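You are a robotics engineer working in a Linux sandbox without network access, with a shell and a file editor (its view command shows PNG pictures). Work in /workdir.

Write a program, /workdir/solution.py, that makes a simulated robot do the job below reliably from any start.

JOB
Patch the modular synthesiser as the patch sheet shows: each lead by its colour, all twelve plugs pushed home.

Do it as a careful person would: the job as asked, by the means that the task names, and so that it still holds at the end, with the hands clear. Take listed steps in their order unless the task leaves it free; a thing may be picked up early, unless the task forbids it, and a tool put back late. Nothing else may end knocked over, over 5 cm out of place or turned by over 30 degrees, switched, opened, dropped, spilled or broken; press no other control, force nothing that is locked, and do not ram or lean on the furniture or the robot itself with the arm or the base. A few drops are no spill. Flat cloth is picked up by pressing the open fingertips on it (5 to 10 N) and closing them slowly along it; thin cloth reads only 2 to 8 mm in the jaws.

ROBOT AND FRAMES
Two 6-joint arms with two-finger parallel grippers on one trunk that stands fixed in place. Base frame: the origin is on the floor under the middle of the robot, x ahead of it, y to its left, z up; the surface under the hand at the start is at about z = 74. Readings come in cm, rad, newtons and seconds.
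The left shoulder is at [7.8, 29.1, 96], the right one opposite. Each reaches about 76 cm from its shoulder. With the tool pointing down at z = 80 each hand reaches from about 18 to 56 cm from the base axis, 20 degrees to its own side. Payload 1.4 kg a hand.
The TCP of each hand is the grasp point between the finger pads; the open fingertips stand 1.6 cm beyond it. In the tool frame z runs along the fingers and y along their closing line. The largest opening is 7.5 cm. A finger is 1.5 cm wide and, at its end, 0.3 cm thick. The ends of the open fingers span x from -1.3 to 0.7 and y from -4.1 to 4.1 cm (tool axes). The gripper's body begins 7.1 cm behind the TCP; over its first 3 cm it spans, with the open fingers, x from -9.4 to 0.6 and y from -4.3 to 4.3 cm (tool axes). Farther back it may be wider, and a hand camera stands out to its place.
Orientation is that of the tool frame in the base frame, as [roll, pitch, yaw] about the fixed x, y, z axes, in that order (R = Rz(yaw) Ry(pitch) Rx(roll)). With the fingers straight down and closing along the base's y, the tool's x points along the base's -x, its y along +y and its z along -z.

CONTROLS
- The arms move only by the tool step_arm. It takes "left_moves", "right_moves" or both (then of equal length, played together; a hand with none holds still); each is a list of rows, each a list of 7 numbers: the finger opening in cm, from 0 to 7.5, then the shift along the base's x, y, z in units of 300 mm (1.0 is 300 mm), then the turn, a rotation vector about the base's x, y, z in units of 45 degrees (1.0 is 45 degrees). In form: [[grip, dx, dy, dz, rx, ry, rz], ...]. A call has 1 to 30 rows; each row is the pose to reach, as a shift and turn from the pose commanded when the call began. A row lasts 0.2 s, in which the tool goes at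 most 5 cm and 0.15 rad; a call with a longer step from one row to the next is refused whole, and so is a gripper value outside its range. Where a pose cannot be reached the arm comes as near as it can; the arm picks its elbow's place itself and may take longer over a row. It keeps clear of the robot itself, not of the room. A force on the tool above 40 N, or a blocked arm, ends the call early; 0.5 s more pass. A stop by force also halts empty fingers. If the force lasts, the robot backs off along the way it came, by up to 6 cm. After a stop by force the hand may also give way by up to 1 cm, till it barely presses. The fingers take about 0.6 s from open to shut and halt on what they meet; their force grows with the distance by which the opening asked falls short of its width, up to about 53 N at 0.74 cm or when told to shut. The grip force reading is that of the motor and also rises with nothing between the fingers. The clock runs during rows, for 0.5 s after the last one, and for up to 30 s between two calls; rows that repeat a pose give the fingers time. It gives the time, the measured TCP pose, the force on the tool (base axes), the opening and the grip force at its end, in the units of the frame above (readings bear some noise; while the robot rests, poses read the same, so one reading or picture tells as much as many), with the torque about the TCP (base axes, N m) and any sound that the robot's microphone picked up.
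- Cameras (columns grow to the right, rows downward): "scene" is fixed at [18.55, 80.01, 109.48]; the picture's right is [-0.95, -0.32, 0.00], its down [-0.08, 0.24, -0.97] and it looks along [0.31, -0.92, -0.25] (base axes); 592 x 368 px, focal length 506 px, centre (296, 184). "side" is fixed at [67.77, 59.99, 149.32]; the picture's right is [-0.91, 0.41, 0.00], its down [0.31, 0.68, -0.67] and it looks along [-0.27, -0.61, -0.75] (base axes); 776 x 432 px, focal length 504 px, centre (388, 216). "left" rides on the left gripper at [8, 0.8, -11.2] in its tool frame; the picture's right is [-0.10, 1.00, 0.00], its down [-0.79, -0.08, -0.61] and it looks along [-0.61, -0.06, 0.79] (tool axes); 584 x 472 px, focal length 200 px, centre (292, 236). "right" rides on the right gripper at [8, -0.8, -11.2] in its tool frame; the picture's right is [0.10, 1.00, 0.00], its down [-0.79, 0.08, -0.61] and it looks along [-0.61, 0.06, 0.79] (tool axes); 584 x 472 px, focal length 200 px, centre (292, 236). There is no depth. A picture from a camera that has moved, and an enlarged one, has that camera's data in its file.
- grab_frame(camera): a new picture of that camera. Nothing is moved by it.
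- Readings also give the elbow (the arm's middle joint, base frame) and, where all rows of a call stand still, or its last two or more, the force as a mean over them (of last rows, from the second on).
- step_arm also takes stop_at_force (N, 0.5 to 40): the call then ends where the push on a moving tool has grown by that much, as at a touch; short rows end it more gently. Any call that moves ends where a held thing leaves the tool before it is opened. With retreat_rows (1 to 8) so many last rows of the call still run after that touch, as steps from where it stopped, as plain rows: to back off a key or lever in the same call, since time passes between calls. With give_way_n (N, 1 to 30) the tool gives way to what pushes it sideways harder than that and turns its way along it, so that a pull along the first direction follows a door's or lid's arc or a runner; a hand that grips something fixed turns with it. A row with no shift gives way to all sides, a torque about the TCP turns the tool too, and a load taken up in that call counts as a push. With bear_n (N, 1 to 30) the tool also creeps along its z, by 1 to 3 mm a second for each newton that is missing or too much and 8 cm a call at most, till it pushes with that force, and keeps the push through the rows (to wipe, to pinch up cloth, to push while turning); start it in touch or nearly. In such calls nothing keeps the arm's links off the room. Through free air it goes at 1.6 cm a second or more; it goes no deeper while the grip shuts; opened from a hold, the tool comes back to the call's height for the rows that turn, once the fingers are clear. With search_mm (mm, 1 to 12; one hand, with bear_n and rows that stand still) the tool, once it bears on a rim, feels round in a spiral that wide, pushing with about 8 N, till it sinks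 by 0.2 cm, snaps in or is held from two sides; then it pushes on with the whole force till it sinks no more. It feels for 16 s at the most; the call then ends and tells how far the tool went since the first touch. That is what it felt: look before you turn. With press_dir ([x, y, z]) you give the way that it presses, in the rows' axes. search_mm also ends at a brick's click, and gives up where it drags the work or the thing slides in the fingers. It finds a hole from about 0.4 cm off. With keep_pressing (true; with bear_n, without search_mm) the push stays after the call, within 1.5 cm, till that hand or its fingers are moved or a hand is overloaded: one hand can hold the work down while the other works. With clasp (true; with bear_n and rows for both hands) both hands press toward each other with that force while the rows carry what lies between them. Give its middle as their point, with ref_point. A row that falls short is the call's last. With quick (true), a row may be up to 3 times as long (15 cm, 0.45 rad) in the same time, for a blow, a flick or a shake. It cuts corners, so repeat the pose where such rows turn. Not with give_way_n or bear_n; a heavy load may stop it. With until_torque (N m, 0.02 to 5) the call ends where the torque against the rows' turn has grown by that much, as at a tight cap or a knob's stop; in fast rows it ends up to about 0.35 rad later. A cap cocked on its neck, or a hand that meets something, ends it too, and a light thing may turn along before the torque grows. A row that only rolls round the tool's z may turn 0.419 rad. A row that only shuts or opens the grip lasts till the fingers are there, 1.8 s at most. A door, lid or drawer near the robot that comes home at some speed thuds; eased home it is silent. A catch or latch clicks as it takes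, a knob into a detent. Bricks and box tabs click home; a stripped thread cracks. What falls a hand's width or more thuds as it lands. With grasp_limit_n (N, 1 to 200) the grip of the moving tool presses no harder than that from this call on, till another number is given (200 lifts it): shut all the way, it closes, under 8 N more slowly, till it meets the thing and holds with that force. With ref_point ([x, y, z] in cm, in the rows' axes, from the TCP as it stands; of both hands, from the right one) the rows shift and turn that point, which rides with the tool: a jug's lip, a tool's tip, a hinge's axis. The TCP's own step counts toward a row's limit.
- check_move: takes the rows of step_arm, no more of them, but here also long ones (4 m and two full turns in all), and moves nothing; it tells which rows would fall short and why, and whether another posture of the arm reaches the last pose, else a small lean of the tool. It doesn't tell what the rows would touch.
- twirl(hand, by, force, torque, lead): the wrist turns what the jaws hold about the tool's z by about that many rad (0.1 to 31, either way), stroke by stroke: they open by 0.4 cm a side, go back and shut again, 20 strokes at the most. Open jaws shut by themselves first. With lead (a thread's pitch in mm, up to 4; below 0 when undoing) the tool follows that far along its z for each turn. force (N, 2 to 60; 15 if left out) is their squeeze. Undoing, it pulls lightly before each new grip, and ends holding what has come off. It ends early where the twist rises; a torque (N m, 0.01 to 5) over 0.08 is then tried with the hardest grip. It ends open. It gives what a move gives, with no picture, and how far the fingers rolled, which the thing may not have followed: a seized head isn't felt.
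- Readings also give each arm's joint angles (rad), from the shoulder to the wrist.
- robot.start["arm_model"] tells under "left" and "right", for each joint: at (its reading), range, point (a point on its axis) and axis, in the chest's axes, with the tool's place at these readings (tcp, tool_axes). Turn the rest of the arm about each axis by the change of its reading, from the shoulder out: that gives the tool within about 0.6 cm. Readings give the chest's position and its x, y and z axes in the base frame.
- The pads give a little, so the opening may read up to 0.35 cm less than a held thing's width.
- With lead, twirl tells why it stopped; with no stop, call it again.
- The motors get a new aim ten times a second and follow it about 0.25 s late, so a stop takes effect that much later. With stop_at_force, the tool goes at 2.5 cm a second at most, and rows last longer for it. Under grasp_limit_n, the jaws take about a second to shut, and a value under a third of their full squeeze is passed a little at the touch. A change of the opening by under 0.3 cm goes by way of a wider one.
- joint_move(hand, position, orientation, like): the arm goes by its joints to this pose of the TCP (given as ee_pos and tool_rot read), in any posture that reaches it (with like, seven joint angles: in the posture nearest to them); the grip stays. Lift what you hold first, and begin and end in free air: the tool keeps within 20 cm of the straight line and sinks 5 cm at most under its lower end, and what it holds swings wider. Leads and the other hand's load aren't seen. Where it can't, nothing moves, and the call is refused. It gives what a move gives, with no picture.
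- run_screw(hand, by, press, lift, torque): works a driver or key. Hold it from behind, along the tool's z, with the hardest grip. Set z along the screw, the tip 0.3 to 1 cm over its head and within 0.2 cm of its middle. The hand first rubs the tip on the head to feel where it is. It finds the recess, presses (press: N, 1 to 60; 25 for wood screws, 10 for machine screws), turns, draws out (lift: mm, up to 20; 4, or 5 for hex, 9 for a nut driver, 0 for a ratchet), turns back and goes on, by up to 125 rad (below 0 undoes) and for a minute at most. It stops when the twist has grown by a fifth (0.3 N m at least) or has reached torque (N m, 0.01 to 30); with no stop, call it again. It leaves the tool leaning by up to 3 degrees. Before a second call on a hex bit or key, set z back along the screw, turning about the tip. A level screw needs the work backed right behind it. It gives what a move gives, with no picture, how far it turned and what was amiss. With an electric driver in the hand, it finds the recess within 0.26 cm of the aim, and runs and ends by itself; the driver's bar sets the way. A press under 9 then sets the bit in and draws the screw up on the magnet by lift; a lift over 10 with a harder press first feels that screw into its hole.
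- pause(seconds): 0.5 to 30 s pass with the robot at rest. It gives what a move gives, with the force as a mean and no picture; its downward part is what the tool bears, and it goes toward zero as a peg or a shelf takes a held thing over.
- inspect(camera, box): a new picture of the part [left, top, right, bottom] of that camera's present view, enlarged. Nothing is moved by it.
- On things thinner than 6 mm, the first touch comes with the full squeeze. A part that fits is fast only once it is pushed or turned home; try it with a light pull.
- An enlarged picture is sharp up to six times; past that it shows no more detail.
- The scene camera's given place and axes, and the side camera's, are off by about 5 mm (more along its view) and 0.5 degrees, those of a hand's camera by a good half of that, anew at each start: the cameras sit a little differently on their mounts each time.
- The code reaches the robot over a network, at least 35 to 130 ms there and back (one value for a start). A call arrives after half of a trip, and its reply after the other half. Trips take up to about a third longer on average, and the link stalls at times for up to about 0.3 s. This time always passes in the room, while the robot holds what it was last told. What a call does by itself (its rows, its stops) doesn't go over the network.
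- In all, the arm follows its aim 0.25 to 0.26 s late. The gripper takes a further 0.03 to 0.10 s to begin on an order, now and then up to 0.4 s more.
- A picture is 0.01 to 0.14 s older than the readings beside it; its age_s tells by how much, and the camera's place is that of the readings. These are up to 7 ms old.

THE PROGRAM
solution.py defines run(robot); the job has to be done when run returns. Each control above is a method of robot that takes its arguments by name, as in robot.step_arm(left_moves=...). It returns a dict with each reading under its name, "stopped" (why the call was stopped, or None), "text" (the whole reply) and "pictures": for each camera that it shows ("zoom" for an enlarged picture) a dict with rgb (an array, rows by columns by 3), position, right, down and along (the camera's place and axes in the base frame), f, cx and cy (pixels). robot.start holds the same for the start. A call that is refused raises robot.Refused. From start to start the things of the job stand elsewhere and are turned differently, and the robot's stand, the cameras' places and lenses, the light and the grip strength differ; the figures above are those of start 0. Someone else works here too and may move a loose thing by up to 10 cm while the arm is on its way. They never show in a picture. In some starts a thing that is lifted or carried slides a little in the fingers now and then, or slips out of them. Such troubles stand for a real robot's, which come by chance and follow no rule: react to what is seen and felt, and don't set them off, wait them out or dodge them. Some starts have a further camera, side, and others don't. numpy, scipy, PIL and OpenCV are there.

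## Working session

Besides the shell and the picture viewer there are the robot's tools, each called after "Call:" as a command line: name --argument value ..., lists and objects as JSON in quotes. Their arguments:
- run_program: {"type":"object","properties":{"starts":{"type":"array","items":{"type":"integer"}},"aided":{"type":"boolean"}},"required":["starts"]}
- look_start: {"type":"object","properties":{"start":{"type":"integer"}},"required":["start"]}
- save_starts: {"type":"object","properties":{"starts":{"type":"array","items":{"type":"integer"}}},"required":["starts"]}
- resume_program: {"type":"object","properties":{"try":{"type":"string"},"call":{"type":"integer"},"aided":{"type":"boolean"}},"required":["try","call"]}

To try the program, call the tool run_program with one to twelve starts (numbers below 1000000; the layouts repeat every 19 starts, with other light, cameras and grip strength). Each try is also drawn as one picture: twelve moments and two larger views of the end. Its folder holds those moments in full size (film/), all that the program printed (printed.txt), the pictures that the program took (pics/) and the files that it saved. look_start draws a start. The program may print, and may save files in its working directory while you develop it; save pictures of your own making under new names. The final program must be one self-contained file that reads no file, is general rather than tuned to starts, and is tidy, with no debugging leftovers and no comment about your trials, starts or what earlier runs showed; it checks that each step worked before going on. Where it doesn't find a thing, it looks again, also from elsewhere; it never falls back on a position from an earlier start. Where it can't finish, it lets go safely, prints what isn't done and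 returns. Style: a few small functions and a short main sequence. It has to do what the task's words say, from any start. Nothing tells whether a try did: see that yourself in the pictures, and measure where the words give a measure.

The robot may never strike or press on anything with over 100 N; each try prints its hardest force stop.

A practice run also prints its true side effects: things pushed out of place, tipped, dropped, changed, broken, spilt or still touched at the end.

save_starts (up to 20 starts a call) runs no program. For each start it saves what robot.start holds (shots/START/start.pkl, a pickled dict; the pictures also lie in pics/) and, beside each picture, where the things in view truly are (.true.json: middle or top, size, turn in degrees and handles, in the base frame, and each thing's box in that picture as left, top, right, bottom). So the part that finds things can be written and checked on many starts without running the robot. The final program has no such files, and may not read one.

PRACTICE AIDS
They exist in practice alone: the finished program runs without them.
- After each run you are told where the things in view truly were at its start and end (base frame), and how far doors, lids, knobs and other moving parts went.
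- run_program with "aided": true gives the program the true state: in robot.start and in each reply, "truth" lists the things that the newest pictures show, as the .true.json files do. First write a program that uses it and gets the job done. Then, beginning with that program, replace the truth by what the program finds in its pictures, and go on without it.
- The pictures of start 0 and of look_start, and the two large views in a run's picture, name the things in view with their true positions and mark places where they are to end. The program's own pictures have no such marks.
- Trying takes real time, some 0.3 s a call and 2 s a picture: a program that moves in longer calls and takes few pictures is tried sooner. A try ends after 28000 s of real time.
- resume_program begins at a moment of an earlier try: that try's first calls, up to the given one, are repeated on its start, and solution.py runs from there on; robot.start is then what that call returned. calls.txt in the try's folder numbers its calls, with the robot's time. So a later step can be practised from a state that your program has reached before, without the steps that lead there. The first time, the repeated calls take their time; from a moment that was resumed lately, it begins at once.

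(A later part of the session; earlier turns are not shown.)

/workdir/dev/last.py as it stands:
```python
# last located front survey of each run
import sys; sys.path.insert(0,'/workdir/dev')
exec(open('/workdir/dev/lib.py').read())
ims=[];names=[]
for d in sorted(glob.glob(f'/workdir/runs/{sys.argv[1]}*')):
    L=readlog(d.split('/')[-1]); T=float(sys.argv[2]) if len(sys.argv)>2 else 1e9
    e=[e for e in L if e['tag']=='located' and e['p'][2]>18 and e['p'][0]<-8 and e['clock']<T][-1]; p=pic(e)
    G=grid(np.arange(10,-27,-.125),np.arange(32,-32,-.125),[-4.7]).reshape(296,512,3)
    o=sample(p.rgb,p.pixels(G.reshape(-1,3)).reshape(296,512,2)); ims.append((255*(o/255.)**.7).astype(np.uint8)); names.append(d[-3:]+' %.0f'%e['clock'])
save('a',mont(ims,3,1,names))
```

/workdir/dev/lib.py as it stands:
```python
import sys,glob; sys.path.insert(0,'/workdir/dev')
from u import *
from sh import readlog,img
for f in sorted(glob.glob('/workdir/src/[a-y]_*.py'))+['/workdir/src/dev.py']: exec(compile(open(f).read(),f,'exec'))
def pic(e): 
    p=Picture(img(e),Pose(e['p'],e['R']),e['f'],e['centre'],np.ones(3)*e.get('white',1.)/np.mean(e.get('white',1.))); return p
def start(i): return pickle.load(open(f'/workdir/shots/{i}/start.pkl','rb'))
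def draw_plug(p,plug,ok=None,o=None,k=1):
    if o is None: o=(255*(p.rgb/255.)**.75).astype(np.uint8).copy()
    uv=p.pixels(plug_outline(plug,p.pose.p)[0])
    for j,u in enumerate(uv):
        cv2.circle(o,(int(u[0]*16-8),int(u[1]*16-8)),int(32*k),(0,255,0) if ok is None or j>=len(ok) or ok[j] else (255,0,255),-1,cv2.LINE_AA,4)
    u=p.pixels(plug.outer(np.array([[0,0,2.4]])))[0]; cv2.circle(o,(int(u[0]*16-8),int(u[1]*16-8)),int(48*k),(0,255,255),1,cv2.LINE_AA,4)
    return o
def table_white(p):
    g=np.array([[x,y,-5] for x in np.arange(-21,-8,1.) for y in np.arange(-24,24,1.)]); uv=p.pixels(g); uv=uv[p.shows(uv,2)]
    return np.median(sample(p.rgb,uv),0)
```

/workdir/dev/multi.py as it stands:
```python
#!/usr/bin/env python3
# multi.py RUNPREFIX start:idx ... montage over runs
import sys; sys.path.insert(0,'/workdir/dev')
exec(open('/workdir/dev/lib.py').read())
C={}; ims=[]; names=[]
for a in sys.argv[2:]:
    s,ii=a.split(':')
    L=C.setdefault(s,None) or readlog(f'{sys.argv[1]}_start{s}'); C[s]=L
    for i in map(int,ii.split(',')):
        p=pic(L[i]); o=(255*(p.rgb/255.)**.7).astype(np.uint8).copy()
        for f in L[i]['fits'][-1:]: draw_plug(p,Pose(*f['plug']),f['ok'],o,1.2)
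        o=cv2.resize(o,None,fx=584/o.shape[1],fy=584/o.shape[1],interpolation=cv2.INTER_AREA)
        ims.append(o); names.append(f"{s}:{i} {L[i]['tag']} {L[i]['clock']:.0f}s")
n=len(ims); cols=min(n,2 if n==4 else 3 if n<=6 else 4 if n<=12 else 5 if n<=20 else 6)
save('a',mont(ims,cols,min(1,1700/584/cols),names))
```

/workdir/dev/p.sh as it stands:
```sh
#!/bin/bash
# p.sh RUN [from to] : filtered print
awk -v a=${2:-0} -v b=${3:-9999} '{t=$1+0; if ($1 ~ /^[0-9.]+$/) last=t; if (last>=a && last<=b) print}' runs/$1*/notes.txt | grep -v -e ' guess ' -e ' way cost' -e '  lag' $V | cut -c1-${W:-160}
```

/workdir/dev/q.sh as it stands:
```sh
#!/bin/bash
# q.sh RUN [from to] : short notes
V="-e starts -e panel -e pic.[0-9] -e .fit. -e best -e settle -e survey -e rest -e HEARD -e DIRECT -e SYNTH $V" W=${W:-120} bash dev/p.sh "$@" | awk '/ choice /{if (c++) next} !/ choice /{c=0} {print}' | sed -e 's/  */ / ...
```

Call:
run_program --starts '[203,205,190,192,197,206,202,204,208,191,193,195]' --aided true

```text
start 203: the program ran to its end; ended at 785 s after 557 calls; force stops 1, the hardest at 40 N; side effects: none; picture: runs/023_start203/film.png
truly, at the start (base frame, cm): red patch lead middle [29.9, 24.9, 74.3]; red plug middle [20.9, 34.6, 74.6], turned 43.0 degrees; red plug middle [38.8, 15.1, 74.6], turned -138.0 degrees; yellow patch lead middle [34.9, 24.9, 74.3]; yellow plug middle [23.6, 36.5, 74.6], turned -136.0 degrees; yellow plug middle [46.3, 13.4, 74.6], turned 45.0 degrees; blue patch lead middle [38.5, 25.6, 74.3]; blue plug middle [25.7, 38.5, 74.6], turned -135.0 degrees; blue plug middle [51.4, 12.8, 74.6], turned 45.0 degrees; green patch lead middle [58.2, 48.3, 74.3]; green plug middle [48.1, 58.3, 74.6], turned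 45.0 degrees; green plug middle [68.2, 38.2, 74.6], turned -135.0 degrees; purple patch lead middle [41.0, 27.3, 74.3]; purple plug middle [27.5, 40.9, 74.6], turned -136.0 degrees; purple plug middle [54.6, 13.7, 74.6], turned 46.0 degrees; orange patch lead middle [60.5, 40.8, 74.3]
truly, at the end (base frame, cm): red patch lead middle [41.0, 41.1, 87.0]; red plug middle [38.1, 42.9, 80.0], turned 50.0 degrees; red plug middle [40.8, 40.6, 80.1], turned -134.0 degrees; yellow patch lead middle [41.2, 38.9, 88.4]; yellow plug middle [34.5, 41.5, 80.0], turned 62.0 degrees; yellow plug middle [46.0, 36.0, 80.0], turned -148.0 degrees; blue patch lead middle [48.8, 29.4, 87.3]; blue plug middle [43.4, 38.3, 80.0], turned 55.0 degrees; blue plug middle [56.5, 26.7, 80.0], turned 171.0 degrees; green patch lead middle [52.0, 25.6, 87.6]; green plug middle [50.3, 27.7, 80.0], turned -67.0 degrees; green plug middle [55.6, 23.0, 80.0], turned -18.0 degrees; purple patch lead middle [52.4, 25.3, 87.6]; purple plug middle [45.1, 32.3, 80.0], turned 37.0 degrees; purple plug middle [60.9, 18.4, 80.0], turned -173.0 degrees; orange patch lead middle [62.2, 22.6, 87.0]
785 All twelve plugs are home.

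start 205: the program ran to its end; ended at 792 s after 570 calls; force stops 0; side effects: none; picture: runs/023_start205/film.png
truly, at the start (base frame, cm): red patch lead middle [33.4, -8.0, 74.3]; red plug middle [33.8, 5.2, 74.6], turned -2.0 degrees; red plug middle [32.8, -21.2, 74.6], turned 178.0 degrees; yellow patch lead middle [36.4, -7.1, 74.3]; yellow plug middle [37.1, 9.1, 74.6], turned 177.0 degrees; yellow plug middle [35.9, -23.3, 74.6], turned -2.0 degrees; blue patch lead middle [40.3, -9.1, 74.3]; blue plug middle [40.4, 9.1, 74.6], turned 180.0 degrees; blue plug middle [40.4, -27.3, 74.6], turned 0.0 degrees; green patch lead middle [71.0, -6.5, 74.3]; green plug middle [70.8, 7.7, 74.6], turned 1.0 degrees; green plug middle [71.1, -20.7, 74.6], turned -180.0 degrees; purple patch lead middle [43.9, -13.9, 74.3]; purple plug middle [43.3, 5.3, 74.6], turned -180.0 degrees; purple plug middle [44.5, -33.1, 74.6], turned 3.0 degrees; orange patch lead middle [67.6, -6.4, 74.3]
truly, at the end (base frame, cm): red patch lead middle [54.2, 4.2, 86.8]; red plug middle [53.3, 7.8, 80.0], turned 11.0 degrees; red plug middle [53.6, 4.3, 80.0], turned 127.0 degrees; yellow patch lead middle [53.3, 2.8, 88.3]; yellow plug middle [49.8, 9.2, 80.0], turned 1.0 degrees; yellow plug middle [54.3, -2.7, 80.0], turned 124.0 degrees; blue patch lead middle [55.7, -7.1, 88.8]; blue plug middle [54.0, 0.8, 80.0], turned 75.0 degrees; blue plug middle [55.6, -16.6, 80.0], turned 179.0 degrees; green patch lead middle [54.5, -13.6, 86.5]; green plug middle [51.7, -11.7, 80.0], turned 11.0 degrees; green plug middle [52.3, -18.7, 80.0], turned -146.0 degrees; purple patch lead middle [52.7, -14.3, 89.0]; purple plug middle [51.0, -4.7, 80.1],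 turned 58.0 degrees; purple plug middle [53.0, -25.6, 80.1], turned -169.0 degrees; orange patch lead middle [55.1, -21.7, 87.4]
191 orange: the orange plug isn't seen to sit well in the jaws
557 green: the green plug isn't seen to sit well in the jaws
792 All twelve plugs are home.

start 190: the program ran to its end; ended at 983 s after 704 calls; force stops 0; side effects: none; picture: runs/023_start190/film.png
truly, at the start (base frame, cm): red patch lead middle [33.1, 4.4, 74.3]; red plug middle [33.0, 17.6, 74.6], turned 1.0 degrees; red plug middle [33.1, -8.8, 74.6], turned 180.0 degrees; yellow patch lead middle [36.3, -0.7, 74.3]; yellow plug middle [37.4, 15.4, 74.6], turned 176.0 degrees; yellow plug middle [35.4, -16.9, 74.6], turned -3.0 degrees; blue patch lead middle [39.9, 3.8, 74.3]; blue plug middle [39.6, 22.0, 74.6], turned -179.0 degrees; blue plug middle [40.4, -14.4, 74.6], turned 2.0 degrees; green patch lead middle [70.3, 8.0, 74.3]; green plug middle [70.2, 22.2, 74.6], turned 0.0 degrees; green plug middle [70.2, -6.2, 74.6], turned 180.0 degrees; purple patch lead middle [44.5, 6.1, 74.3]; purple plug middle [44.9, 25.3, 74.6], turned 177.0 degrees; purple plug middle [44.1, -13.0, 74.6], turned 0.0 degrees; orange patch lead middle [65.2, 2.6, 74.3]
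truly, at the end (base frame, cm): red patch lead middle [54.2, 23.0, 87.4]; red plug middle [53.8, 23.8, 80.1], turned 59.0 degrees; red plug middle [53.8, 20.2, 80.0], turned -167.0 degrees; yellow patch lead middle [52.9, 18.6, 88.5]; yellow plug middle [50.4, 25.5, 80.1], turned 6.0 degrees; yellow plug middle [53.8, 13.2, 80.2], turned 113.0 degrees; blue patch lead middle [51.5, 8.8, 87.8]; blue plug middle [53.8, 16.8, 80.0], turned 63.0 degrees; blue plug middle [53.9, -0.8, 80.0], turned 176.0 degrees; green patch lead middle [50.5, 1.1, 88.0]; green plug middle [50.5, 4.5, 80.0], turned -97.0 degrees; green plug middle [50.5, -2.5, 80.0], turned -96.0 degrees; purple patch lead middle [50.4, 0.5, 89.0]; purple plug middle [50.4, 11.5, 80.0], turned 0.0 degrees; purple plug middle [50.5, -9.5, 80.0], turned 132.0 degrees; orange patch lead middle [55.1, -4.7, 87.1]
64 orange: the jaws didn't close on the plug alone
106 orange: the jaws didn't close on the plug alone
144 orange: the jaws didn't close on the plug alone
182 orange: the jaws didn't close on the plug alone
270 orange: the jaws didn't close on the plug alone
983 All twelve plugs are home.

start 192: the program ran to its end; ended at 842 s after 586 calls; force stops 0; side effects: none; picture: runs/023_start192/film.png
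truly, at the start (base frame, cm): red patch lead middle [33.9, 19.8, 74.3]; red plug middle [24.5, 29.1, 74.6], turned 46.0 degrees; red plug middle [43.2, 10.5, 74.6], turned -135.0 degrees; yellow patch lead middle [32.3, 27.0, 74.3]; yellow plug middle [21.1, 38.7, 74.6], turned -136.0 degrees; yellow plug middle [43.6, 15.4, 74.6], turned 44.0 degrees; blue patch lead middle [34.9, 29.1, 74.3]; blue plug middle [22.1, 42.1, 74.6], turned -135.0 degrees; blue plug middle [47.9, 16.3, 74.6], turned 45.0 degrees; green patch lead middle [54.6, 51.8, 74.3]; green plug middle [44.6, 61.8, 74.6], turned 45.0 degrees; green plug middle [64.6, 41.7, 74.6], turned -135.0 degrees; purple patch lead middle [37.5, 30.8, 74.3]; purple plug middle [23.9, 44.4, 74.6], turned -136.0 degrees; purple plug middle [51.1, 17.3, 74.6], turned 46.0 degrees; orange patch lead middle [54.0, 48.2, 74.3]
truly, at the end (base frame, cm): red patch lead middle [39.5, 48.1, 87.0]; red plug middle [36.7, 49.9, 80.1], turned 67.0 degrees; red plug middle [39.0, 47.3, 80.0], turned 176.0 degrees; yellow patch lead middle [40.0, 46.1, 88.0]; yellow plug middle [33.0, 49.0, 80.0], turned 69.0 degrees; yellow plug middle [43.6, 42.0, 80.0], turned -178.0 degrees; blue patch lead middle [48.2, 38.2, 89.0]; blue plug middle [41.3, 44.6, 80.0], turned 38.0 degrees; blue plug middle [52.8, 31.4, 80.0], turned 158.0 degrees; green patch lead middle [50.6, 29.2, 87.4]; green plug middle [46.8, 33.2, 80.0], turned -68.0 degrees; green plug middle [51.4, 27.9, 80.0], turned -123.0 degrees; purple patch lead middle [45.7, 30.9, 83.3]; purple plug middle [42.2, 38.4, 80.1], turned -129.0 degrees; purple plug middle [56.0, 22.6, 80.0], turned 69.0 degrees; orange patch lead middle [56.8, 24.0, 83.9]
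203 orange: the left arm was held up on its way
387 yellow: the jaws didn't close on the plug alone
842 All twelve plugs are home.

start 197: the program ran to its end; ended at 782 s after 563 calls; force stops 1, the hardest at 40 N; side effects: none; picture: runs/023_start197/film.png
truly, at the start (base frame, cm): red patch lead middle [30.1, 25.6, 74.3]; red plug middle [20.8, 35.0, 74.6], turned 45.0 degrees; red plug middle [39.3, 16.2, 74.6], turned -136.0 degrees; yellow patch lead middle [31.3, 28.5, 74.3]; yellow plug middle [19.9, 40.0, 74.6], turned -135.0 degrees; yellow plug middle [42.8, 17.1, 74.6], turned 45.0 degrees; blue patch lead middle [34.9, 29.1, 74.3]; blue plug middle [22.1, 42.1, 74.6], turned -135.0 degrees; blue plug middle [47.9, 16.3, 74.6], turned 45.0 degrees; green patch lead middle [61.8, 45.6, 74.3]; green plug middle [52.0, 55.8, 74.6], turned 44.0 degrees; green plug middle [71.6, 35.3, 74.6], turned -137.0 degrees; purple patch lead middle [38.9, 31.3, 74.3]; purple plug middle [25.6, 45.2, 74.6], turned -137.0 degrees; purple plug middle [52.3, 17.5, 74.6], turned 45.0 degrees; orange patch lead middle [50.1, 53.4, 74.3]
truly, at the end (base frame, cm): red patch lead middle [35.3, 51.8, 86.9]; red plug middle [32.6, 53.6, 80.0], turned 74.0 degrees; red plug middle [35.0, 51.0, 80.0], turned -157.0 degrees; yellow patch lead middle [35.6, 49.7, 88.3]; yellow plug middle [28.9, 52.6, 80.0], turned 5.0 degrees; yellow plug middle [39.7, 45.8, 80.0], turned -74.0 degrees; blue patch lead middle [44.2, 41.4, 88.9]; blue plug middle [37.3, 48.4, 80.0], turned 54.0 degrees; blue plug middle [49.0, 35.4, 80.1], turned 133.0 degrees; green patch lead middle [45.0, 31.6, 85.2]; green plug middle [43.0, 37.0, 80.0], turned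 -3.0 degrees; green plug middle [47.7, 31.8, 80.0], turned -22.0 degrees; purple patch lead middle [44.3, 34.1, 86.3]; purple plug middle [38.3, 42.2, 80.0], turned 43.0 degrees; purple plug middle [52.3, 26.6, 80.0], turned 170.0 degrees; orange patch lead middle [54.4, 30.2, 86.4]
548 green: the jaws didn't close on the plug alone
576 green: the left arm was held up on its way
687 purple: the purple plug isn't where it was seen
782 All twelve plugs are home.

start 206: the program ran to its end; ended at 1180 s after 797 calls; force stops 0; side effects: none; picture: runs/023_start206/film.png
truly, at the start (base frame, cm): red patch lead middle [36.7, 17.5, 74.3]; red plug middle [27.4, 26.9, 74.6], turned 45.0 degrees; red plug middle [45.8, 8.0, 74.6], turned -136.0 degrees; yellow patch lead middle [37.2, 22.2, 74.3]; yellow plug middle [25.7, 33.5, 74.6], turned -135.0 degrees; yellow plug middle [48.9, 11.0, 74.6], turned 46.0 degrees; blue patch lead middle [42.9, 19.7, 74.3]; blue plug middle [30.4, 33.0, 74.6], turned -137.0 degrees; blue plug middle [55.4, 6.6, 74.6], turned 44.0 degrees; green patch lead middle [57.1, 49.8, 74.3]; green plug middle [47.1, 59.9, 74.6], turned 45.0 degrees; green plug middle [67.0, 39.6, 74.6], turned -136.0 degrees; purple patch lead middle [41.8, 25.6, 74.3]; purple plug middle [28.4, 39.4, 74.6], turned -137.0 degrees; purple plug middle [55.2, 11.8, 74.6], turned 45.0 degrees; orange patch lead middle [62.4, 39.0, 74.3]
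truly, at the end (base frame, cm): red patch lead middle [46.2, 38.0, 86.9]; red plug middle [43.3, 40.1, 80.0], turned 55.0 degrees; red plug middle [45.8, 37.6, 80.0], turned -177.0 degrees; yellow patch lead middle [46.4, 36.0, 88.4]; yellow plug middle [39.7, 38.9, 80.0], turned 43.0 degrees; yellow plug middle [50.7, 32.7, 80.0], turned 177.0 degrees; blue patch lead middle [55.1, 28.6, 89.0]; blue plug middle [48.3, 35.1, 80.0], turned 49.0 degrees; blue plug middle [60.6, 22.8, 80.0], turned 161.0 degrees; green patch lead middle [57.0, 18.3, 86.3]; green plug middle [54.5, 24.0, 80.0], turned -53.0 degrees; green plug middle [59.5, 19.1, 80.0], turned -25.0 degrees; purple patch lead middle [56.2, 22.1, 85.2]; purple plug middle [49.6, 29.0, 80.0], turned 65.0 degrees; purple plug middle [64.4, 14.2, 80.0], turned 180.0 degrees; orange patch lead middle [66.0, 18.5, 86.9]
195 orange: there is no place to lay the orange plug
236 orange: the jaws didn't close on the plug alone
294 orange: there is no place to lay the orange plug
1180 All twelve plugs are home.

start 202: the program ran to its end; ended at 912 s after 641 calls; force stops 0; side effects: none; picture: runs/023_start202/film.png
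truly, at the start (base frame, cm): red patch lead middle [32.9, -10.4, 74.3]; red plug middle [32.7, 2.8, 74.6], turned 1.0 degrees; red plug middle [33.0, -23.5, 74.6], turned -180.0 degrees; yellow patch lead middle [36.9, -3.5, 74.3]; yellow plug middle [37.2, 12.7, 74.6], turned 179.0 degrees; yellow plug middle [36.8, -19.7, 74.6], turned 0.0 degrees; blue patch lead middle [40.3, -4.1, 74.3]; blue plug middle [40.4, 14.1, 74.6], turned 180.0 degrees; blue plug middle [40.4, -22.3, 74.6], turned 0.0 degrees; green patch lead middle [71.4, -0.1, 74.3]; green plug middle [71.8, 14.1, 74.6], turned -1.0 degrees; green plug middle [71.0, -14.3, 74.6], turned 178.0 degrees; purple patch lead middle [43.3, -4.7, 74.3]; purple plug middle [43.3, 14.5, 74.6], turned 179.0 degrees; purple plug middle [43.3, -23.9, 74.6], turned 1.0 degrees; orange patch lead middle [67.9, 5.9, 74.3]
truly, at the end (base frame, cm): red patch lead middle [54.2, 5.7, 87.0]; red plug middle [53.6, 9.1, 80.0], turned 4.0 degrees; red plug middle [53.5, 5.6, 80.0], turned 112.0 degrees; yellow patch lead middle [52.8, 4.0, 88.4]; yellow plug middle [50.3, 11.0, 80.0], turned -3.0 degrees; yellow plug middle [53.3, -1.4, 80.0], turned 121.0 degrees; blue patch lead middle [53.6, -5.9, 88.9]; blue plug middle [53.4, 2.1, 80.0], turned 67.0 degrees; blue plug middle [52.8, -15.4, 80.0], turned 166.0 degrees; green patch lead middle [51.2, -13.0, 87.3]; green plug middle [49.3, -17.1, 80.0], turned -68.0 degrees; green plug middle [49.6, -10.0, 80.0], turned -103.0 degrees; purple patch lead middle [51.1, -14.4, 88.5]; purple plug middle [49.1, -24.0, 80.1], turned 139.0 degrees; purple plug middle [49.8, -3.0, 80.1], turned 83.0 degrees; orange patch lead middle [54.3, -22.0, 86.7]
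912 All twelve plugs are home.

start 204: the program ran to its end; ended at 805 s after 549 calls; force stops 0; side effects: none; picture: runs/023_start204/film.png
truly, at the start (base frame, cm): red patch lead middle [34.0, -12.8, 74.3]; red plug middle [34.1, 0.4, 74.6], turned 0.0 degrees; red plug middle [33.7, -26.0, 74.6], turned 179.0 degrees; yellow patch lead middle [36.2, 4.3, 74.3]; yellow plug middle [35.6, 20.5, 74.6], turned -178.0 degrees; yellow plug middle [36.9, -11.9, 74.6], turned 3.0 degrees; blue patch lead middle [38.7, -4.5, 74.3]; blue plug middle [39.5, 13.7, 74.6], turned 178.0 degrees; blue plug middle [37.9, -22.7, 74.6], turned -2.0 degrees; green patch lead middle [70.7, 2.1, 74.3]; green plug middle [70.7, 16.3, 74.6], turned 0.0 degrees; green plug middle [70.6, -12.1, 74.6], turned 179.0 degrees; purple patch lead middle [41.4, 1.3, 74.3]; purple plug middle [40.1, 20.4, 74.6], turned -175.0 degrees; purple plug middle [42.9, -17.9, 74.6], turned 4.0 degrees; orange patch lead middle [66.3, 3.0, 74.3]
truly, at the end (base frame, cm): red patch lead middle [54.3, 12.1, 87.3]; red plug middle [53.7, 13.0, 80.0], turned 56.0 degrees; red plug middle [53.6, 9.5, 80.0], turned 171.0 degrees; yellow patch lead middle [52.7, 9.0, 88.5]; yellow plug middle [50.4, 14.9, 80.0], turned 39.0 degrees; yellow plug middle [53.4, 2.5, 80.0], turned -168.0 degrees; blue patch lead middle [53.9, -1.9, 88.9]; blue plug middle [53.5, 6.0, 80.0], turned 61.0 degrees; blue plug middle [52.9, -11.5, 80.0], turned 163.0 degrees; green patch lead middle [49.8, -9.6, 87.9]; green plug middle [49.7, -6.1, 80.0], turned -48.0 degrees; green plug middle [49.4, -13.1, 80.0], turned -85.0 degrees; purple patch lead middle [50.6, -8.7, 88.8]; purple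 plug middle [49.9, 0.9, 80.0], turned 42.0 degrees; purple plug middle [49.2, -20.1, 80.0], turned -174.0 degrees; orange patch lead middle [54.0, -15.6, 86.9]
601 green: the green plug isn't where it was seen
805 All twelve plugs are home.

start 208: the program ran to its end; ended at 822 s after 583 calls; force stops 0; side effects: none; picture: runs/023_start208/film.png
truly, at the start (base frame, cm): red patch lead middle [34.8, -1.3, 74.3]; red plug middle [34.9, 11.9, 74.6], turned 0.0 degrees; red plug middle [34.4, -14.5, 74.6], turned 178.0 degrees; yellow patch lead middle [35.2, 12.3, 74.3]; yellow plug middle [33.2, 28.3, 74.6], turned -173.0 degrees; yellow plug middle [37.3, -3.8, 74.6], turned 8.0 degrees; blue patch lead middle [39.1, 6.0, 74.3]; blue plug middle [39.1, 24.2, 74.6], turned 180.0 degrees; blue plug middle [39.2, -12.2, 74.6], turned 1.0 degrees; green patch lead middle [69.0, 15.4, 74.3]; green plug middle [66.3, 29.4, 74.6], turned 13.0 degrees; green plug middle [70.5, 1.3, 74.6], turned -178.0 degrees; purple patch lead middle [43.5, 7.4, 74.3]; purple plug middle [43.7, 26.6, 74.6], turned 178.0 degrees; purple plug middle [43.3, -11.8, 74.6], turned 0.0 degrees; orange patch lead middle [68.5, -1.9, 74.3]
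truly, at the end (base frame, cm): red patch lead middle [55.1, 17.6, 86.9]; red plug middle [54.3, 21.2, 80.0], turned -4.0 degrees; red plug middle [54.4, 17.7, 80.1], turned 133.0 degrees; yellow patch lead middle [54.8, 16.5, 84.7]; yellow plug middle [54.5, 10.7, 80.0], turned 56.0 degrees; yellow plug middle [50.8, 22.9, 80.0], turned -150.0 degrees; blue patch lead middle [51.8, 2.8, 81.5]; blue plug middle [54.9, -3.3, 80.0], turned 86.0 degrees; blue plug middle [54.4, 14.2, 80.0], turned 81.0 degrees; green patch lead middle [52.8, -3.1, 87.4]; green plug middle [51.3, 1.9, 80.0], turned -59.0 degrees; green plug middle [51.5, -5.2, 80.0], turned -154.0 degrees; purple patch lead middle [51.9, -0.7, 88.9]; purple plug middle [51.2, 8.9, 80.0], turned 61.0 degrees; purple plug middle [51.7, -12.1, 80.0], turned -170.0 degrees; orange patch lead middle [54.6, -9.3, 87.3]
822 All twelve plugs are home.

start 191: the program ran to its end; ended at 1141 s after 834 calls; force stops 0; side effects: none; picture: runs/023_start191/film.png
truly, at the start (base frame, cm): red patch lead middle [32.8, -8.7, 74.3]; red plug middle [32.3, 4.4, 74.6], turned 2.0 degrees; red plug middle [33.2, -21.9, 74.6], turned -178.0 degrees; yellow patch lead middle [36.4, -3.0, 74.3]; yellow plug middle [35.8, 13.2, 74.6], turned -178.0 degrees; yellow plug middle [37.2, -19.2, 74.6], turned 3.0 degrees; blue patch lead middle [40.3, -4.1, 74.3]; blue plug middle [40.4, 14.1, 74.6], turned 180.0 degrees; blue plug middle [40.4, -22.3, 74.6], turned 0.0 degrees; green patch lead middle [70.9, 2.2, 74.3]; green plug middle [70.3, 16.4, 74.6], turned 2.0 degrees; green plug middle [71.2, -12.0, 74.6], turned -179.0 degrees; purple patch lead middle [43.3, -4.7, 74.3]; purple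 plug middle [43.3, 14.5, 74.6], turned 179.0 degrees; purple plug middle [43.3, -23.9, 74.6], turned 1.0 degrees; orange patch lead middle [68.3, -7.5, 74.3]
truly, at the end (base frame, cm): red patch lead middle [53.3, 9.2, 87.0]; red plug middle [52.5, 12.6, 80.0], turned 15.0 degrees; red plug middle [52.8, 9.1, 80.0], turned 139.0 degrees; yellow patch lead middle [52.3, 7.1, 88.2]; yellow plug middle [48.9, 14.0, 80.0], turned 12.0 degrees; yellow plug middle [53.5, 2.1, 80.0], turned 128.0 degrees; blue patch lead middle [50.7, -6.6, 85.6]; blue plug middle [53.2, 5.6, 80.0], turned 17.0 degrees; blue plug middle [54.9, -11.8, 80.0], turned 118.0 degrees; green patch lead middle [46.0, -11.8, 77.5]; green plug middle [43.0, -11.5, 74.8], turned 58.0 degrees; green plug middle [51.7, -13.9, 80.1], turned 131.0 degrees; purple patch lead middle [53.0, -8.8, 88.3]; purple plug middle [50.3, 0.1, 80.1], turned 84.0 degrees; purple plug middle [52.4, -20.8, 80.0], turned -152.0 degrees; orange patch lead middle [56.6, -16.5, 87.2]
44 orange: the jaws didn't close on the plug alone
208 orange: the plug has left the jaws
794 green: the jaws didn't close on the plug alone
855 green: the left arm was held up on its way
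901 green: the left arm was held up on its way
927 green: the green plug isn't where it was seen
1049 green: the green plug isn't where it was seen
1077 green: no loose green plug is in view
1109 green: no loose green plug is in view
1130 green: the green plug isn't where it was seen
1141 Not sure to be home: LFO SINE

start 193: the program ran to its end; ended at 974 s after 715 calls; force stops 0; side effects: none; picture: runs/023_start193/film.png
truly, at the start (base frame, cm): red patch lead middle [28.6, -10.2, 74.3]; red plug middle [28.5, 3.0, 74.6], turned 0.0 degrees; red plug middle [28.5, -23.4, 74.6], turned 180.0 degrees; yellow patch lead middle [31.3, -6.5, 74.3]; yellow plug middle [30.7, 9.7, 74.6], turned -178.0 degrees; yellow plug middle [32.1, -22.7, 74.6], turned 3.0 degrees; blue patch lead middle [35.3, -9.1, 74.3]; blue plug middle [35.4, 9.1, 74.6], turned 180.0 degrees; blue plug middle [35.4, -27.3, 74.6], turned 0.0 degrees; green patch lead middle [66.3, -11.9, 74.3]; green plug middle [66.7, 2.3, 74.6], turned -2.0 degrees; green plug middle [65.7, -26.1, 74.6], turned 178.0 degrees; purple patch lead middle [40.8, -11.1, 74.3]; purple plug middle [41.8, 8.1, 74.6], turned 176.0 degrees; purple plug middle [39.9, -30.3, 74.6], turned -2.0 degrees; orange patch lead middle [62.6, -5.6, 74.3]
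truly, at the end (base frame, cm): red patch lead middle [51.1, 8.8, 87.3]; red plug middle [50.3, 9.6, 80.1], turned 87.0 degrees; red plug middle [50.4, 6.1, 80.0], turned 170.0 degrees; yellow patch lead middle [49.8, 4.4, 88.3]; yellow plug middle [46.9, 11.3, 80.0], turned 7.0 degrees; yellow plug middle [50.4, -0.9, 80.0], turned 110.0 degrees; blue patch lead middle [50.9, -4.8, 88.7]; blue plug middle [50.4, 2.6, 80.0], turned 72.0 degrees; blue plug middle [50.5, -14.9, 80.0], turned -177.0 degrees; green patch lead middle [46.6, -13.5, 86.0]; green plug middle [47.1, -9.7, 80.0], turned -69.0 degrees; green plug middle [47.1, -16.7, 80.0], turned -116.0 degrees; purple patch lead middle [49.0, -12.1, 86.4]; purple plug middle [47.0, -2.7, 80.0], turned 119.0 degrees; purple plug middle [47.2, -23.7, 80.1], turned -163.0 degrees; orange patch lead middle [56.2, -19.0, 82.8]
197 orange: the jaws didn't close on the plug alone
211 orange: the orange plug didn't enter FILTER OUT
231 orange: the orange plug isn't where it was seen
250 orange: the jaws didn't close on the plug alone
606 green: the jaws didn't close on the plug alone
642 green: the green plug isn't where it was seen
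974 Not sure to be home: AMP IN

start 195: the program ran to its end; ended at 705 s after 497 calls; force stops 0; side effects: none; picture: runs/023_start195/film.png
truly, at the start (base frame, cm): red patch lead middle [33.0, -2.0, 74.3]; red plug middle [33.1, 11.2, 74.6], turned 0.0 degrees; red plug middle [32.8, -15.2, 74.6], turned 179.0 degrees; yellow patch lead middle [36.0, 1.4, 74.3]; yellow plug middle [35.9, 17.6, 74.6], turned -179.0 degrees; yellow plug middle [36.4, -14.8, 74.6], turned 1.0 degrees; blue patch lead middle [38.6, -4.7, 74.3]; blue plug middle [39.7, 13.5, 74.6], turned 176.0 degrees; blue plug middle [37.7, -22.9, 74.6], turned -3.0 degrees; green patch lead middle [65.1, -11.6, 74.5]; green plug middle [67.9, -25.5, 74.6], turned -171.0 degrees; purple patch lead middle [42.8, -7.5, 74.3]; purple plug middle [42.7, 11.7, 74.6], turned 179.0 degrees; purple plug middle [42.9, -26.7, 74.6], turned 1.0 degrees; orange patch lead middle [65.0, 3.0, 74.3]; orange plug middle [66.3, 16.1, 74.6], turned -5.0 degrees
truly, at the end (base frame, cm): red patch lead middle [52.3, 10.4, 86.9]; red plug middle [51.8, 14.0, 80.0], turned 9.0 degrees; red plug middle [51.9, 10.4, 80.0], turned 120.0 degrees; yellow patch lead middle [51.2, 8.8, 88.3]; yellow plug middle [48.4, 15.7, 80.0], turned -1.0 degrees; yellow plug middle [51.9, 3.5, 80.0], turned 110.0 degrees; blue patch lead middle [52.4, -0.9, 88.9]; blue plug middle [51.9, 7.0, 80.0], turned 76.0 degrees; blue plug middle [52.1, -10.5, 80.0], turned 175.0 degrees; green patch lead middle [46.3, -9.9, 86.0]; green plug middle [48.6, -5.3, 80.0], turned -94.0 degrees; green plug middle [48.7, -12.3, 80.0], turned -106.0 degrees; purple patch lead middle [48.6, -6.9, 85.6]; purple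 plug middle [48.5, 1.7, 80.0], turned 39.0 degrees; purple plug middle [48.7, -19.3, 80.0], turned -167.0 degrees; orange patch lead middle [53.5, -17.0, 86.9]
705 All twelve plugs are home.
```

```bash
cd /workdir; grep -e heights -e "=====" -e AGAIN -e PRINT runs/023_start193/notes.txt | tail -22 | sed -e "s/'[A-Z ]*': -\?0\.[01][0-9]*,\? \?//g" | cut -c1-140; python3 dev/last.py 023_start193
```

```text
 516.0 AGAIN OSC PULSE r phi68 tilt0 skew0 e0.75 aside0.00 gap1.15 fault0.00 m2.7 tr0.00
 534.6 ===== plug_in green 0
 581.9 ===== plug_in green 1
 606.0 PRINT green: the jaws didn't close on the plug alone
 606.0 ===== plug_in green 1
 642.4 PRINT green: the green plug isn't where it was seen
 651.0 ===== plug_in green 1
 681.9 ===== plug_in green 1
 728.4 ===== plug_in purple 0
 767.5 ===== plug_in purple 1
 819.0 AGAIN ENV OUT l phi68 tilt0 skew0 e0.75 aside-0.00 gap1.94 fault0.00 m5.1 tr0.00
 840.8 heights {'SEQ GATE': None, }
 845.1 heights {}
 845.1 ===== plug_in orange 1
 934.9 AGAIN FILTER OUT r phi28 tilt0 skew0 e0.75 aside-0.00 gap0.71 fault0.00 m3.6 tr0.00
 953.6 heights {'AMP IN': None, }
 957.9 heights {'AMP IN': None, }
 960.5 heights {'AMP IN': None, }
 964.0 heights {'AMP IN': None, }
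 966.3 heights {'AMP IN': None, }
 968.8 heights {'AMP IN': None, }
 974.3 PRINT Not sure to be home: AMP IN
```

View /workdir/view/a.png

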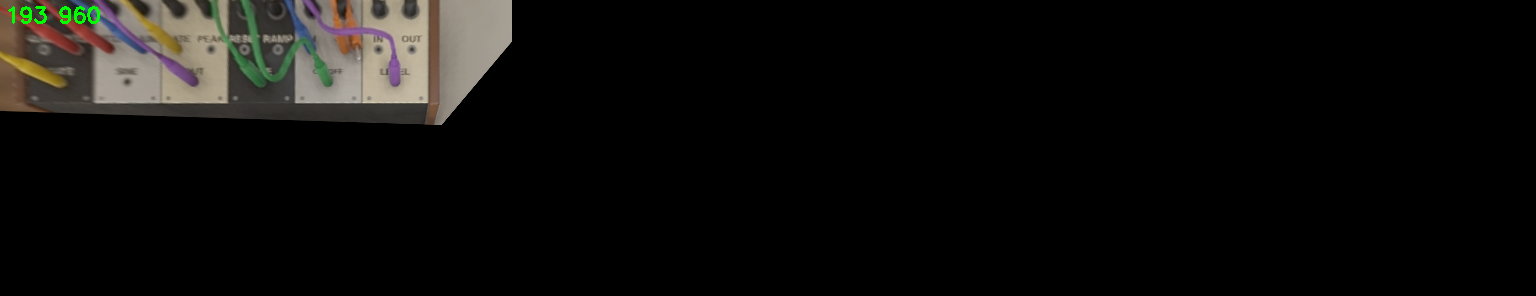

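```bash
cd /workdir; V="-e short -e way -e guess -e place -e lag -e lying -e closeview -e lean" bash dev/q.sh 023_start193 125 255 | cut -c1-150; echo ...; V="-e short -e way -e guess -e place -e lag -e lying -e closeview -e heights" bash dev/q.sh 023_start193 845 950 | cut -c1-150; grep "pic [0-9]" runs/023_start193/notes.txt | awk '($1>160 && $1<255) || ($1>845 && $1<945) {printf "%s:%s:%s:%s ", $1,$3,$4,($5=="real"?"":$5)}'
```

```text
 128.5 in hand orange [0.11 -15.52 5.82] [0.01 -0.02 -1.]
 130.1 from side orange [0.08 -15.74 3.59] [-0.07 -0.01 -1.]
 130.1 held phi 70 [-0.31 -0.04 -0.11]
 137.7 CYCLE 0 [0.25 -0.1 1.38] [0.11 -0.11 1.19]
 147.9 CYCLE 1 [-0.03 0.12 0.57] [-0.16 0.16 0.02]
 150.2 STOP  6 (right hand): blocked
 150.2 pushed [0.1 -0.01 0.17] [-4.4, -0.4, 6.4] 0
 154.3 SEATED AMP IN orange [0. -15.75 1.] [-0. -0. -1.]
 154.3 ===== plug_in orange 1
 159.3 found orange [-11.42 -3.77 -3.14] [-0.66 0.37 -0.66]
 159.3 choice 7.7 r phi49 tilt0 skew0 e0.75 aside0.01 gap0.91 fault0.00 m6.5 tr0.00 FILTER OUT [-11.42 -3.77 -3.14]
 163.2 close orange [-11.44 -3.73 -3.36] [-0.66 0.37 -0.66]
 167.2 width 1.02 [-0.03 0.03 0.02]
 171.7 NOT SEEN in hand orange [-0.48 -11.95 4.44] [-0.16 -0.04 -0.99]
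 173.3 from side orange [-0.57 -12.12 2.57] [0.02 0.01 -1.]
 173.3 held phi 49 [-1.22 -0.12 -1.33]
 180.7 CYCLE 0 [-0.5 -0.21 0.76] [-0.64 -0.18 0.57]
 182.8 STOP  5 (right hand): blocked
 182.8 pushed [0.4 0. 0.91] [-0.1, -0.4, 0.6] 0
 186.8 SEATED FILTER OUT orange [0. -12.25 1.] [0. 0. -1.]
 186.8 AGAIN FILTER OUT r phi57 tilt0 skew0 e0.75 aside0.00 gap1.69 fault0.00 m5.8 tr0.00
 194.6 width 0.0 [-0.2 -0.05 -0.1]
 197.0 PRINT orange: the jaws didn't close on the plug alone
 199.6 heights {'FILTER OUT': None}
 201.6 heights {'FILTER OUT': None}
 203.8 heights {'FILTER OUT': None}
 206.5 heights {'FILTER OUT': None}
 208.7 heights {'FILTER OUT': None}
 211.3 heights {'FILTER OUT': None}
 211.3 PRINT orange: the orange plug didn't enter FILTER OUT
 216.6 ===== plug_in orange 1
 224.6 found orange [-0.35 -13.09 0.46] [0.07 -0.96 -0.28]
 224.6 choice 10.2 r phi49 tilt0 skew0 e0.63 aside-0.00 gap1.12 fault0.00 m6.4 tr0.00 FILTER OUT [-0.35 -13.09 0.46
 231.3 PRINT orange: the orange plug isn't where it was seen
 231.3 ===== plug_in orange 1
 234.5 found orange [-0.25 -13.45 0.93] [-0.33 -0.86 -0.39]
 234.5 choice 5.9 r phi58 tilt0 skew0 e0.75 aside0.00 gap1.02 fault0.00 m6.4 tr0.00 FILTER OUT [-0.25 -13.45 0.93]
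 240.3 close orange [-0.3 -13.49 0.92] [-0.19 -0.9 -0.38]
 247.6 width 0.03 [-0.11 -0.02 -0.48]
 250.0 PRINT orange: the jaws didn't close on the plug alone
 250.0 ===== plug_in red 0
 254.3 found red [-21.92 9.36 -4.39] [0.01 1. 0.] | err [0.5 -0.08 0.01] tilt 90/90
 254.3 found red [-22.08 -17.08 -4.4] [-0. -1. -0.] | err [0.6 -0.12 0.] tilt 90/90
 254.3 choice 5.7 r phi58 tilt0 skew0 e0.59 aside0.00 gap0.76 fault0.00 m6.2 tr0.00 OSC PITCH [-22.08 -17.08 -4.4]
...
 845.1 ===== plug_in orange 1
 848.9 found orange [-1.48 -14.28 0.11] [-0.22 -0.95 -0.23]
 848.9 choice -5.1 NECK r phi59 tilt-6 skew-2 e0.67 aside0.22 gap0.34 fault0.00 m1.1 tr0.00 None [-1.48 -14.28 0.11
 865.9 close orange [-1.82 -14.22 0.66] [-0.36 -0.93 -0.]
 865.9 choice 2.4 r phi103 tilt-2 skew39 e0.64 aside-0.04 gap0.74 fault0.00 m3.0 tr0.00 None [-1.82 -14.22 0.66]
 876.4 close orange [0.02 -15.74 1.06] [-0. -0.01 -1.]
 876.4 choice 5.7 r phi39 tilt0 skew0 e0.75 aside0.00 gap0.96 fault0.00 m5.1 tr0.00 FILTER OUT [0.02 -15.74 1.06]
 880.7 close orange [-0.04 -15.54 0.99] [-0.03 0.05 -1.]
 886.2 width 1.08 [0.01 0.13 0.16]
 895.3 in hand orange [0.05 -13.1 6.6] [0.05 -0.01 -1.]
 897.7 from side orange [0.32 -12.35 3.83] [0. 0. -1.]
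 897.7 held phi 36 [-0.13 -0.02 0.12]
 897.7 lean 0 gap 0.81 (0.81)
 906.3 CYCLE 0 [0.01 -0.21 1.28] [-0.15 -0.15 1.13]
 915.1 CYCLE 1 [-0. -0.1 1.29] [-0.18 -0.02 1.13]
 925.1 CYCLE 2 [0.27 0.08 0.86] [0.08 0.13 0.46]
 926.6 pushed [-0.54 -0.12 -0.2] [-0.3, 1.5, 18.7] 0
 934.9 SEATED FILTER OUT orange [0. -12.25 1.] [0. 0. -1.]
 934.9 AGAIN FILTER OUT r phi28 tilt0 skew0 e0.75 aside-0.00 gap0.71 fault0.00 m3.6 tr0.00
 944.2 width 1.06 [-0.14 -0.16 -0.22]
 946.5 pushed [-0.89 -0.14 -1.05] [0.6, -0.1, 25.8] 1
163.2:41:right: 163.2:42:right: 167.2:43:side:took 171.7:44:right: 171.7:45:right: 173.3:46:scene: 186.8:47:side:left 190.0:48:right: 194.6:49:side:took 197.0:50:side:trouble 199.6:51:right: 199.6:52:right: 201.6:53:right: 201.6:54:right: 203.8:55:right: 203.8:56:right: 206.5:57:right: 206.5:58:right: 208.7:59:right: 208.7:60:right: 211.3:61:right: 211.3:62:right: 211.3:63:side:trouble 216.6:64:scene: 224.6:65:right: 224.6:66:right: 231.3:67:right: 231.3:68:right: 231.3:69:side:trouble 234.5:70:right: 234.5:71:right: 240.3:72:right: 240.3:73:right: 247.6:74:side:took 250.0:75:side:trouble 254.3:76:right: 254.3:77:right: 254.3:78:right: 845.1:216:left: 845.1:217:left: 848.9:218:left: 848.9:219:left: 865.9:220:right: 865.9:221:right: 876.4:222:right: 876.4:223:right: 880.7:224:right: 880.7:225:right: 886.2:226:side:took 895.3:227:right: 895.3:228:right: 897.7:229:scene: 934.9:230:side:left 938.7:231:right: 944.2:232:side:took 
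```

```bash
cd /workdir; python3 dev/multi.py 023 193:42,43,45,46,47,66,68,73,74,219,221,223
```

```text
(no output)
```

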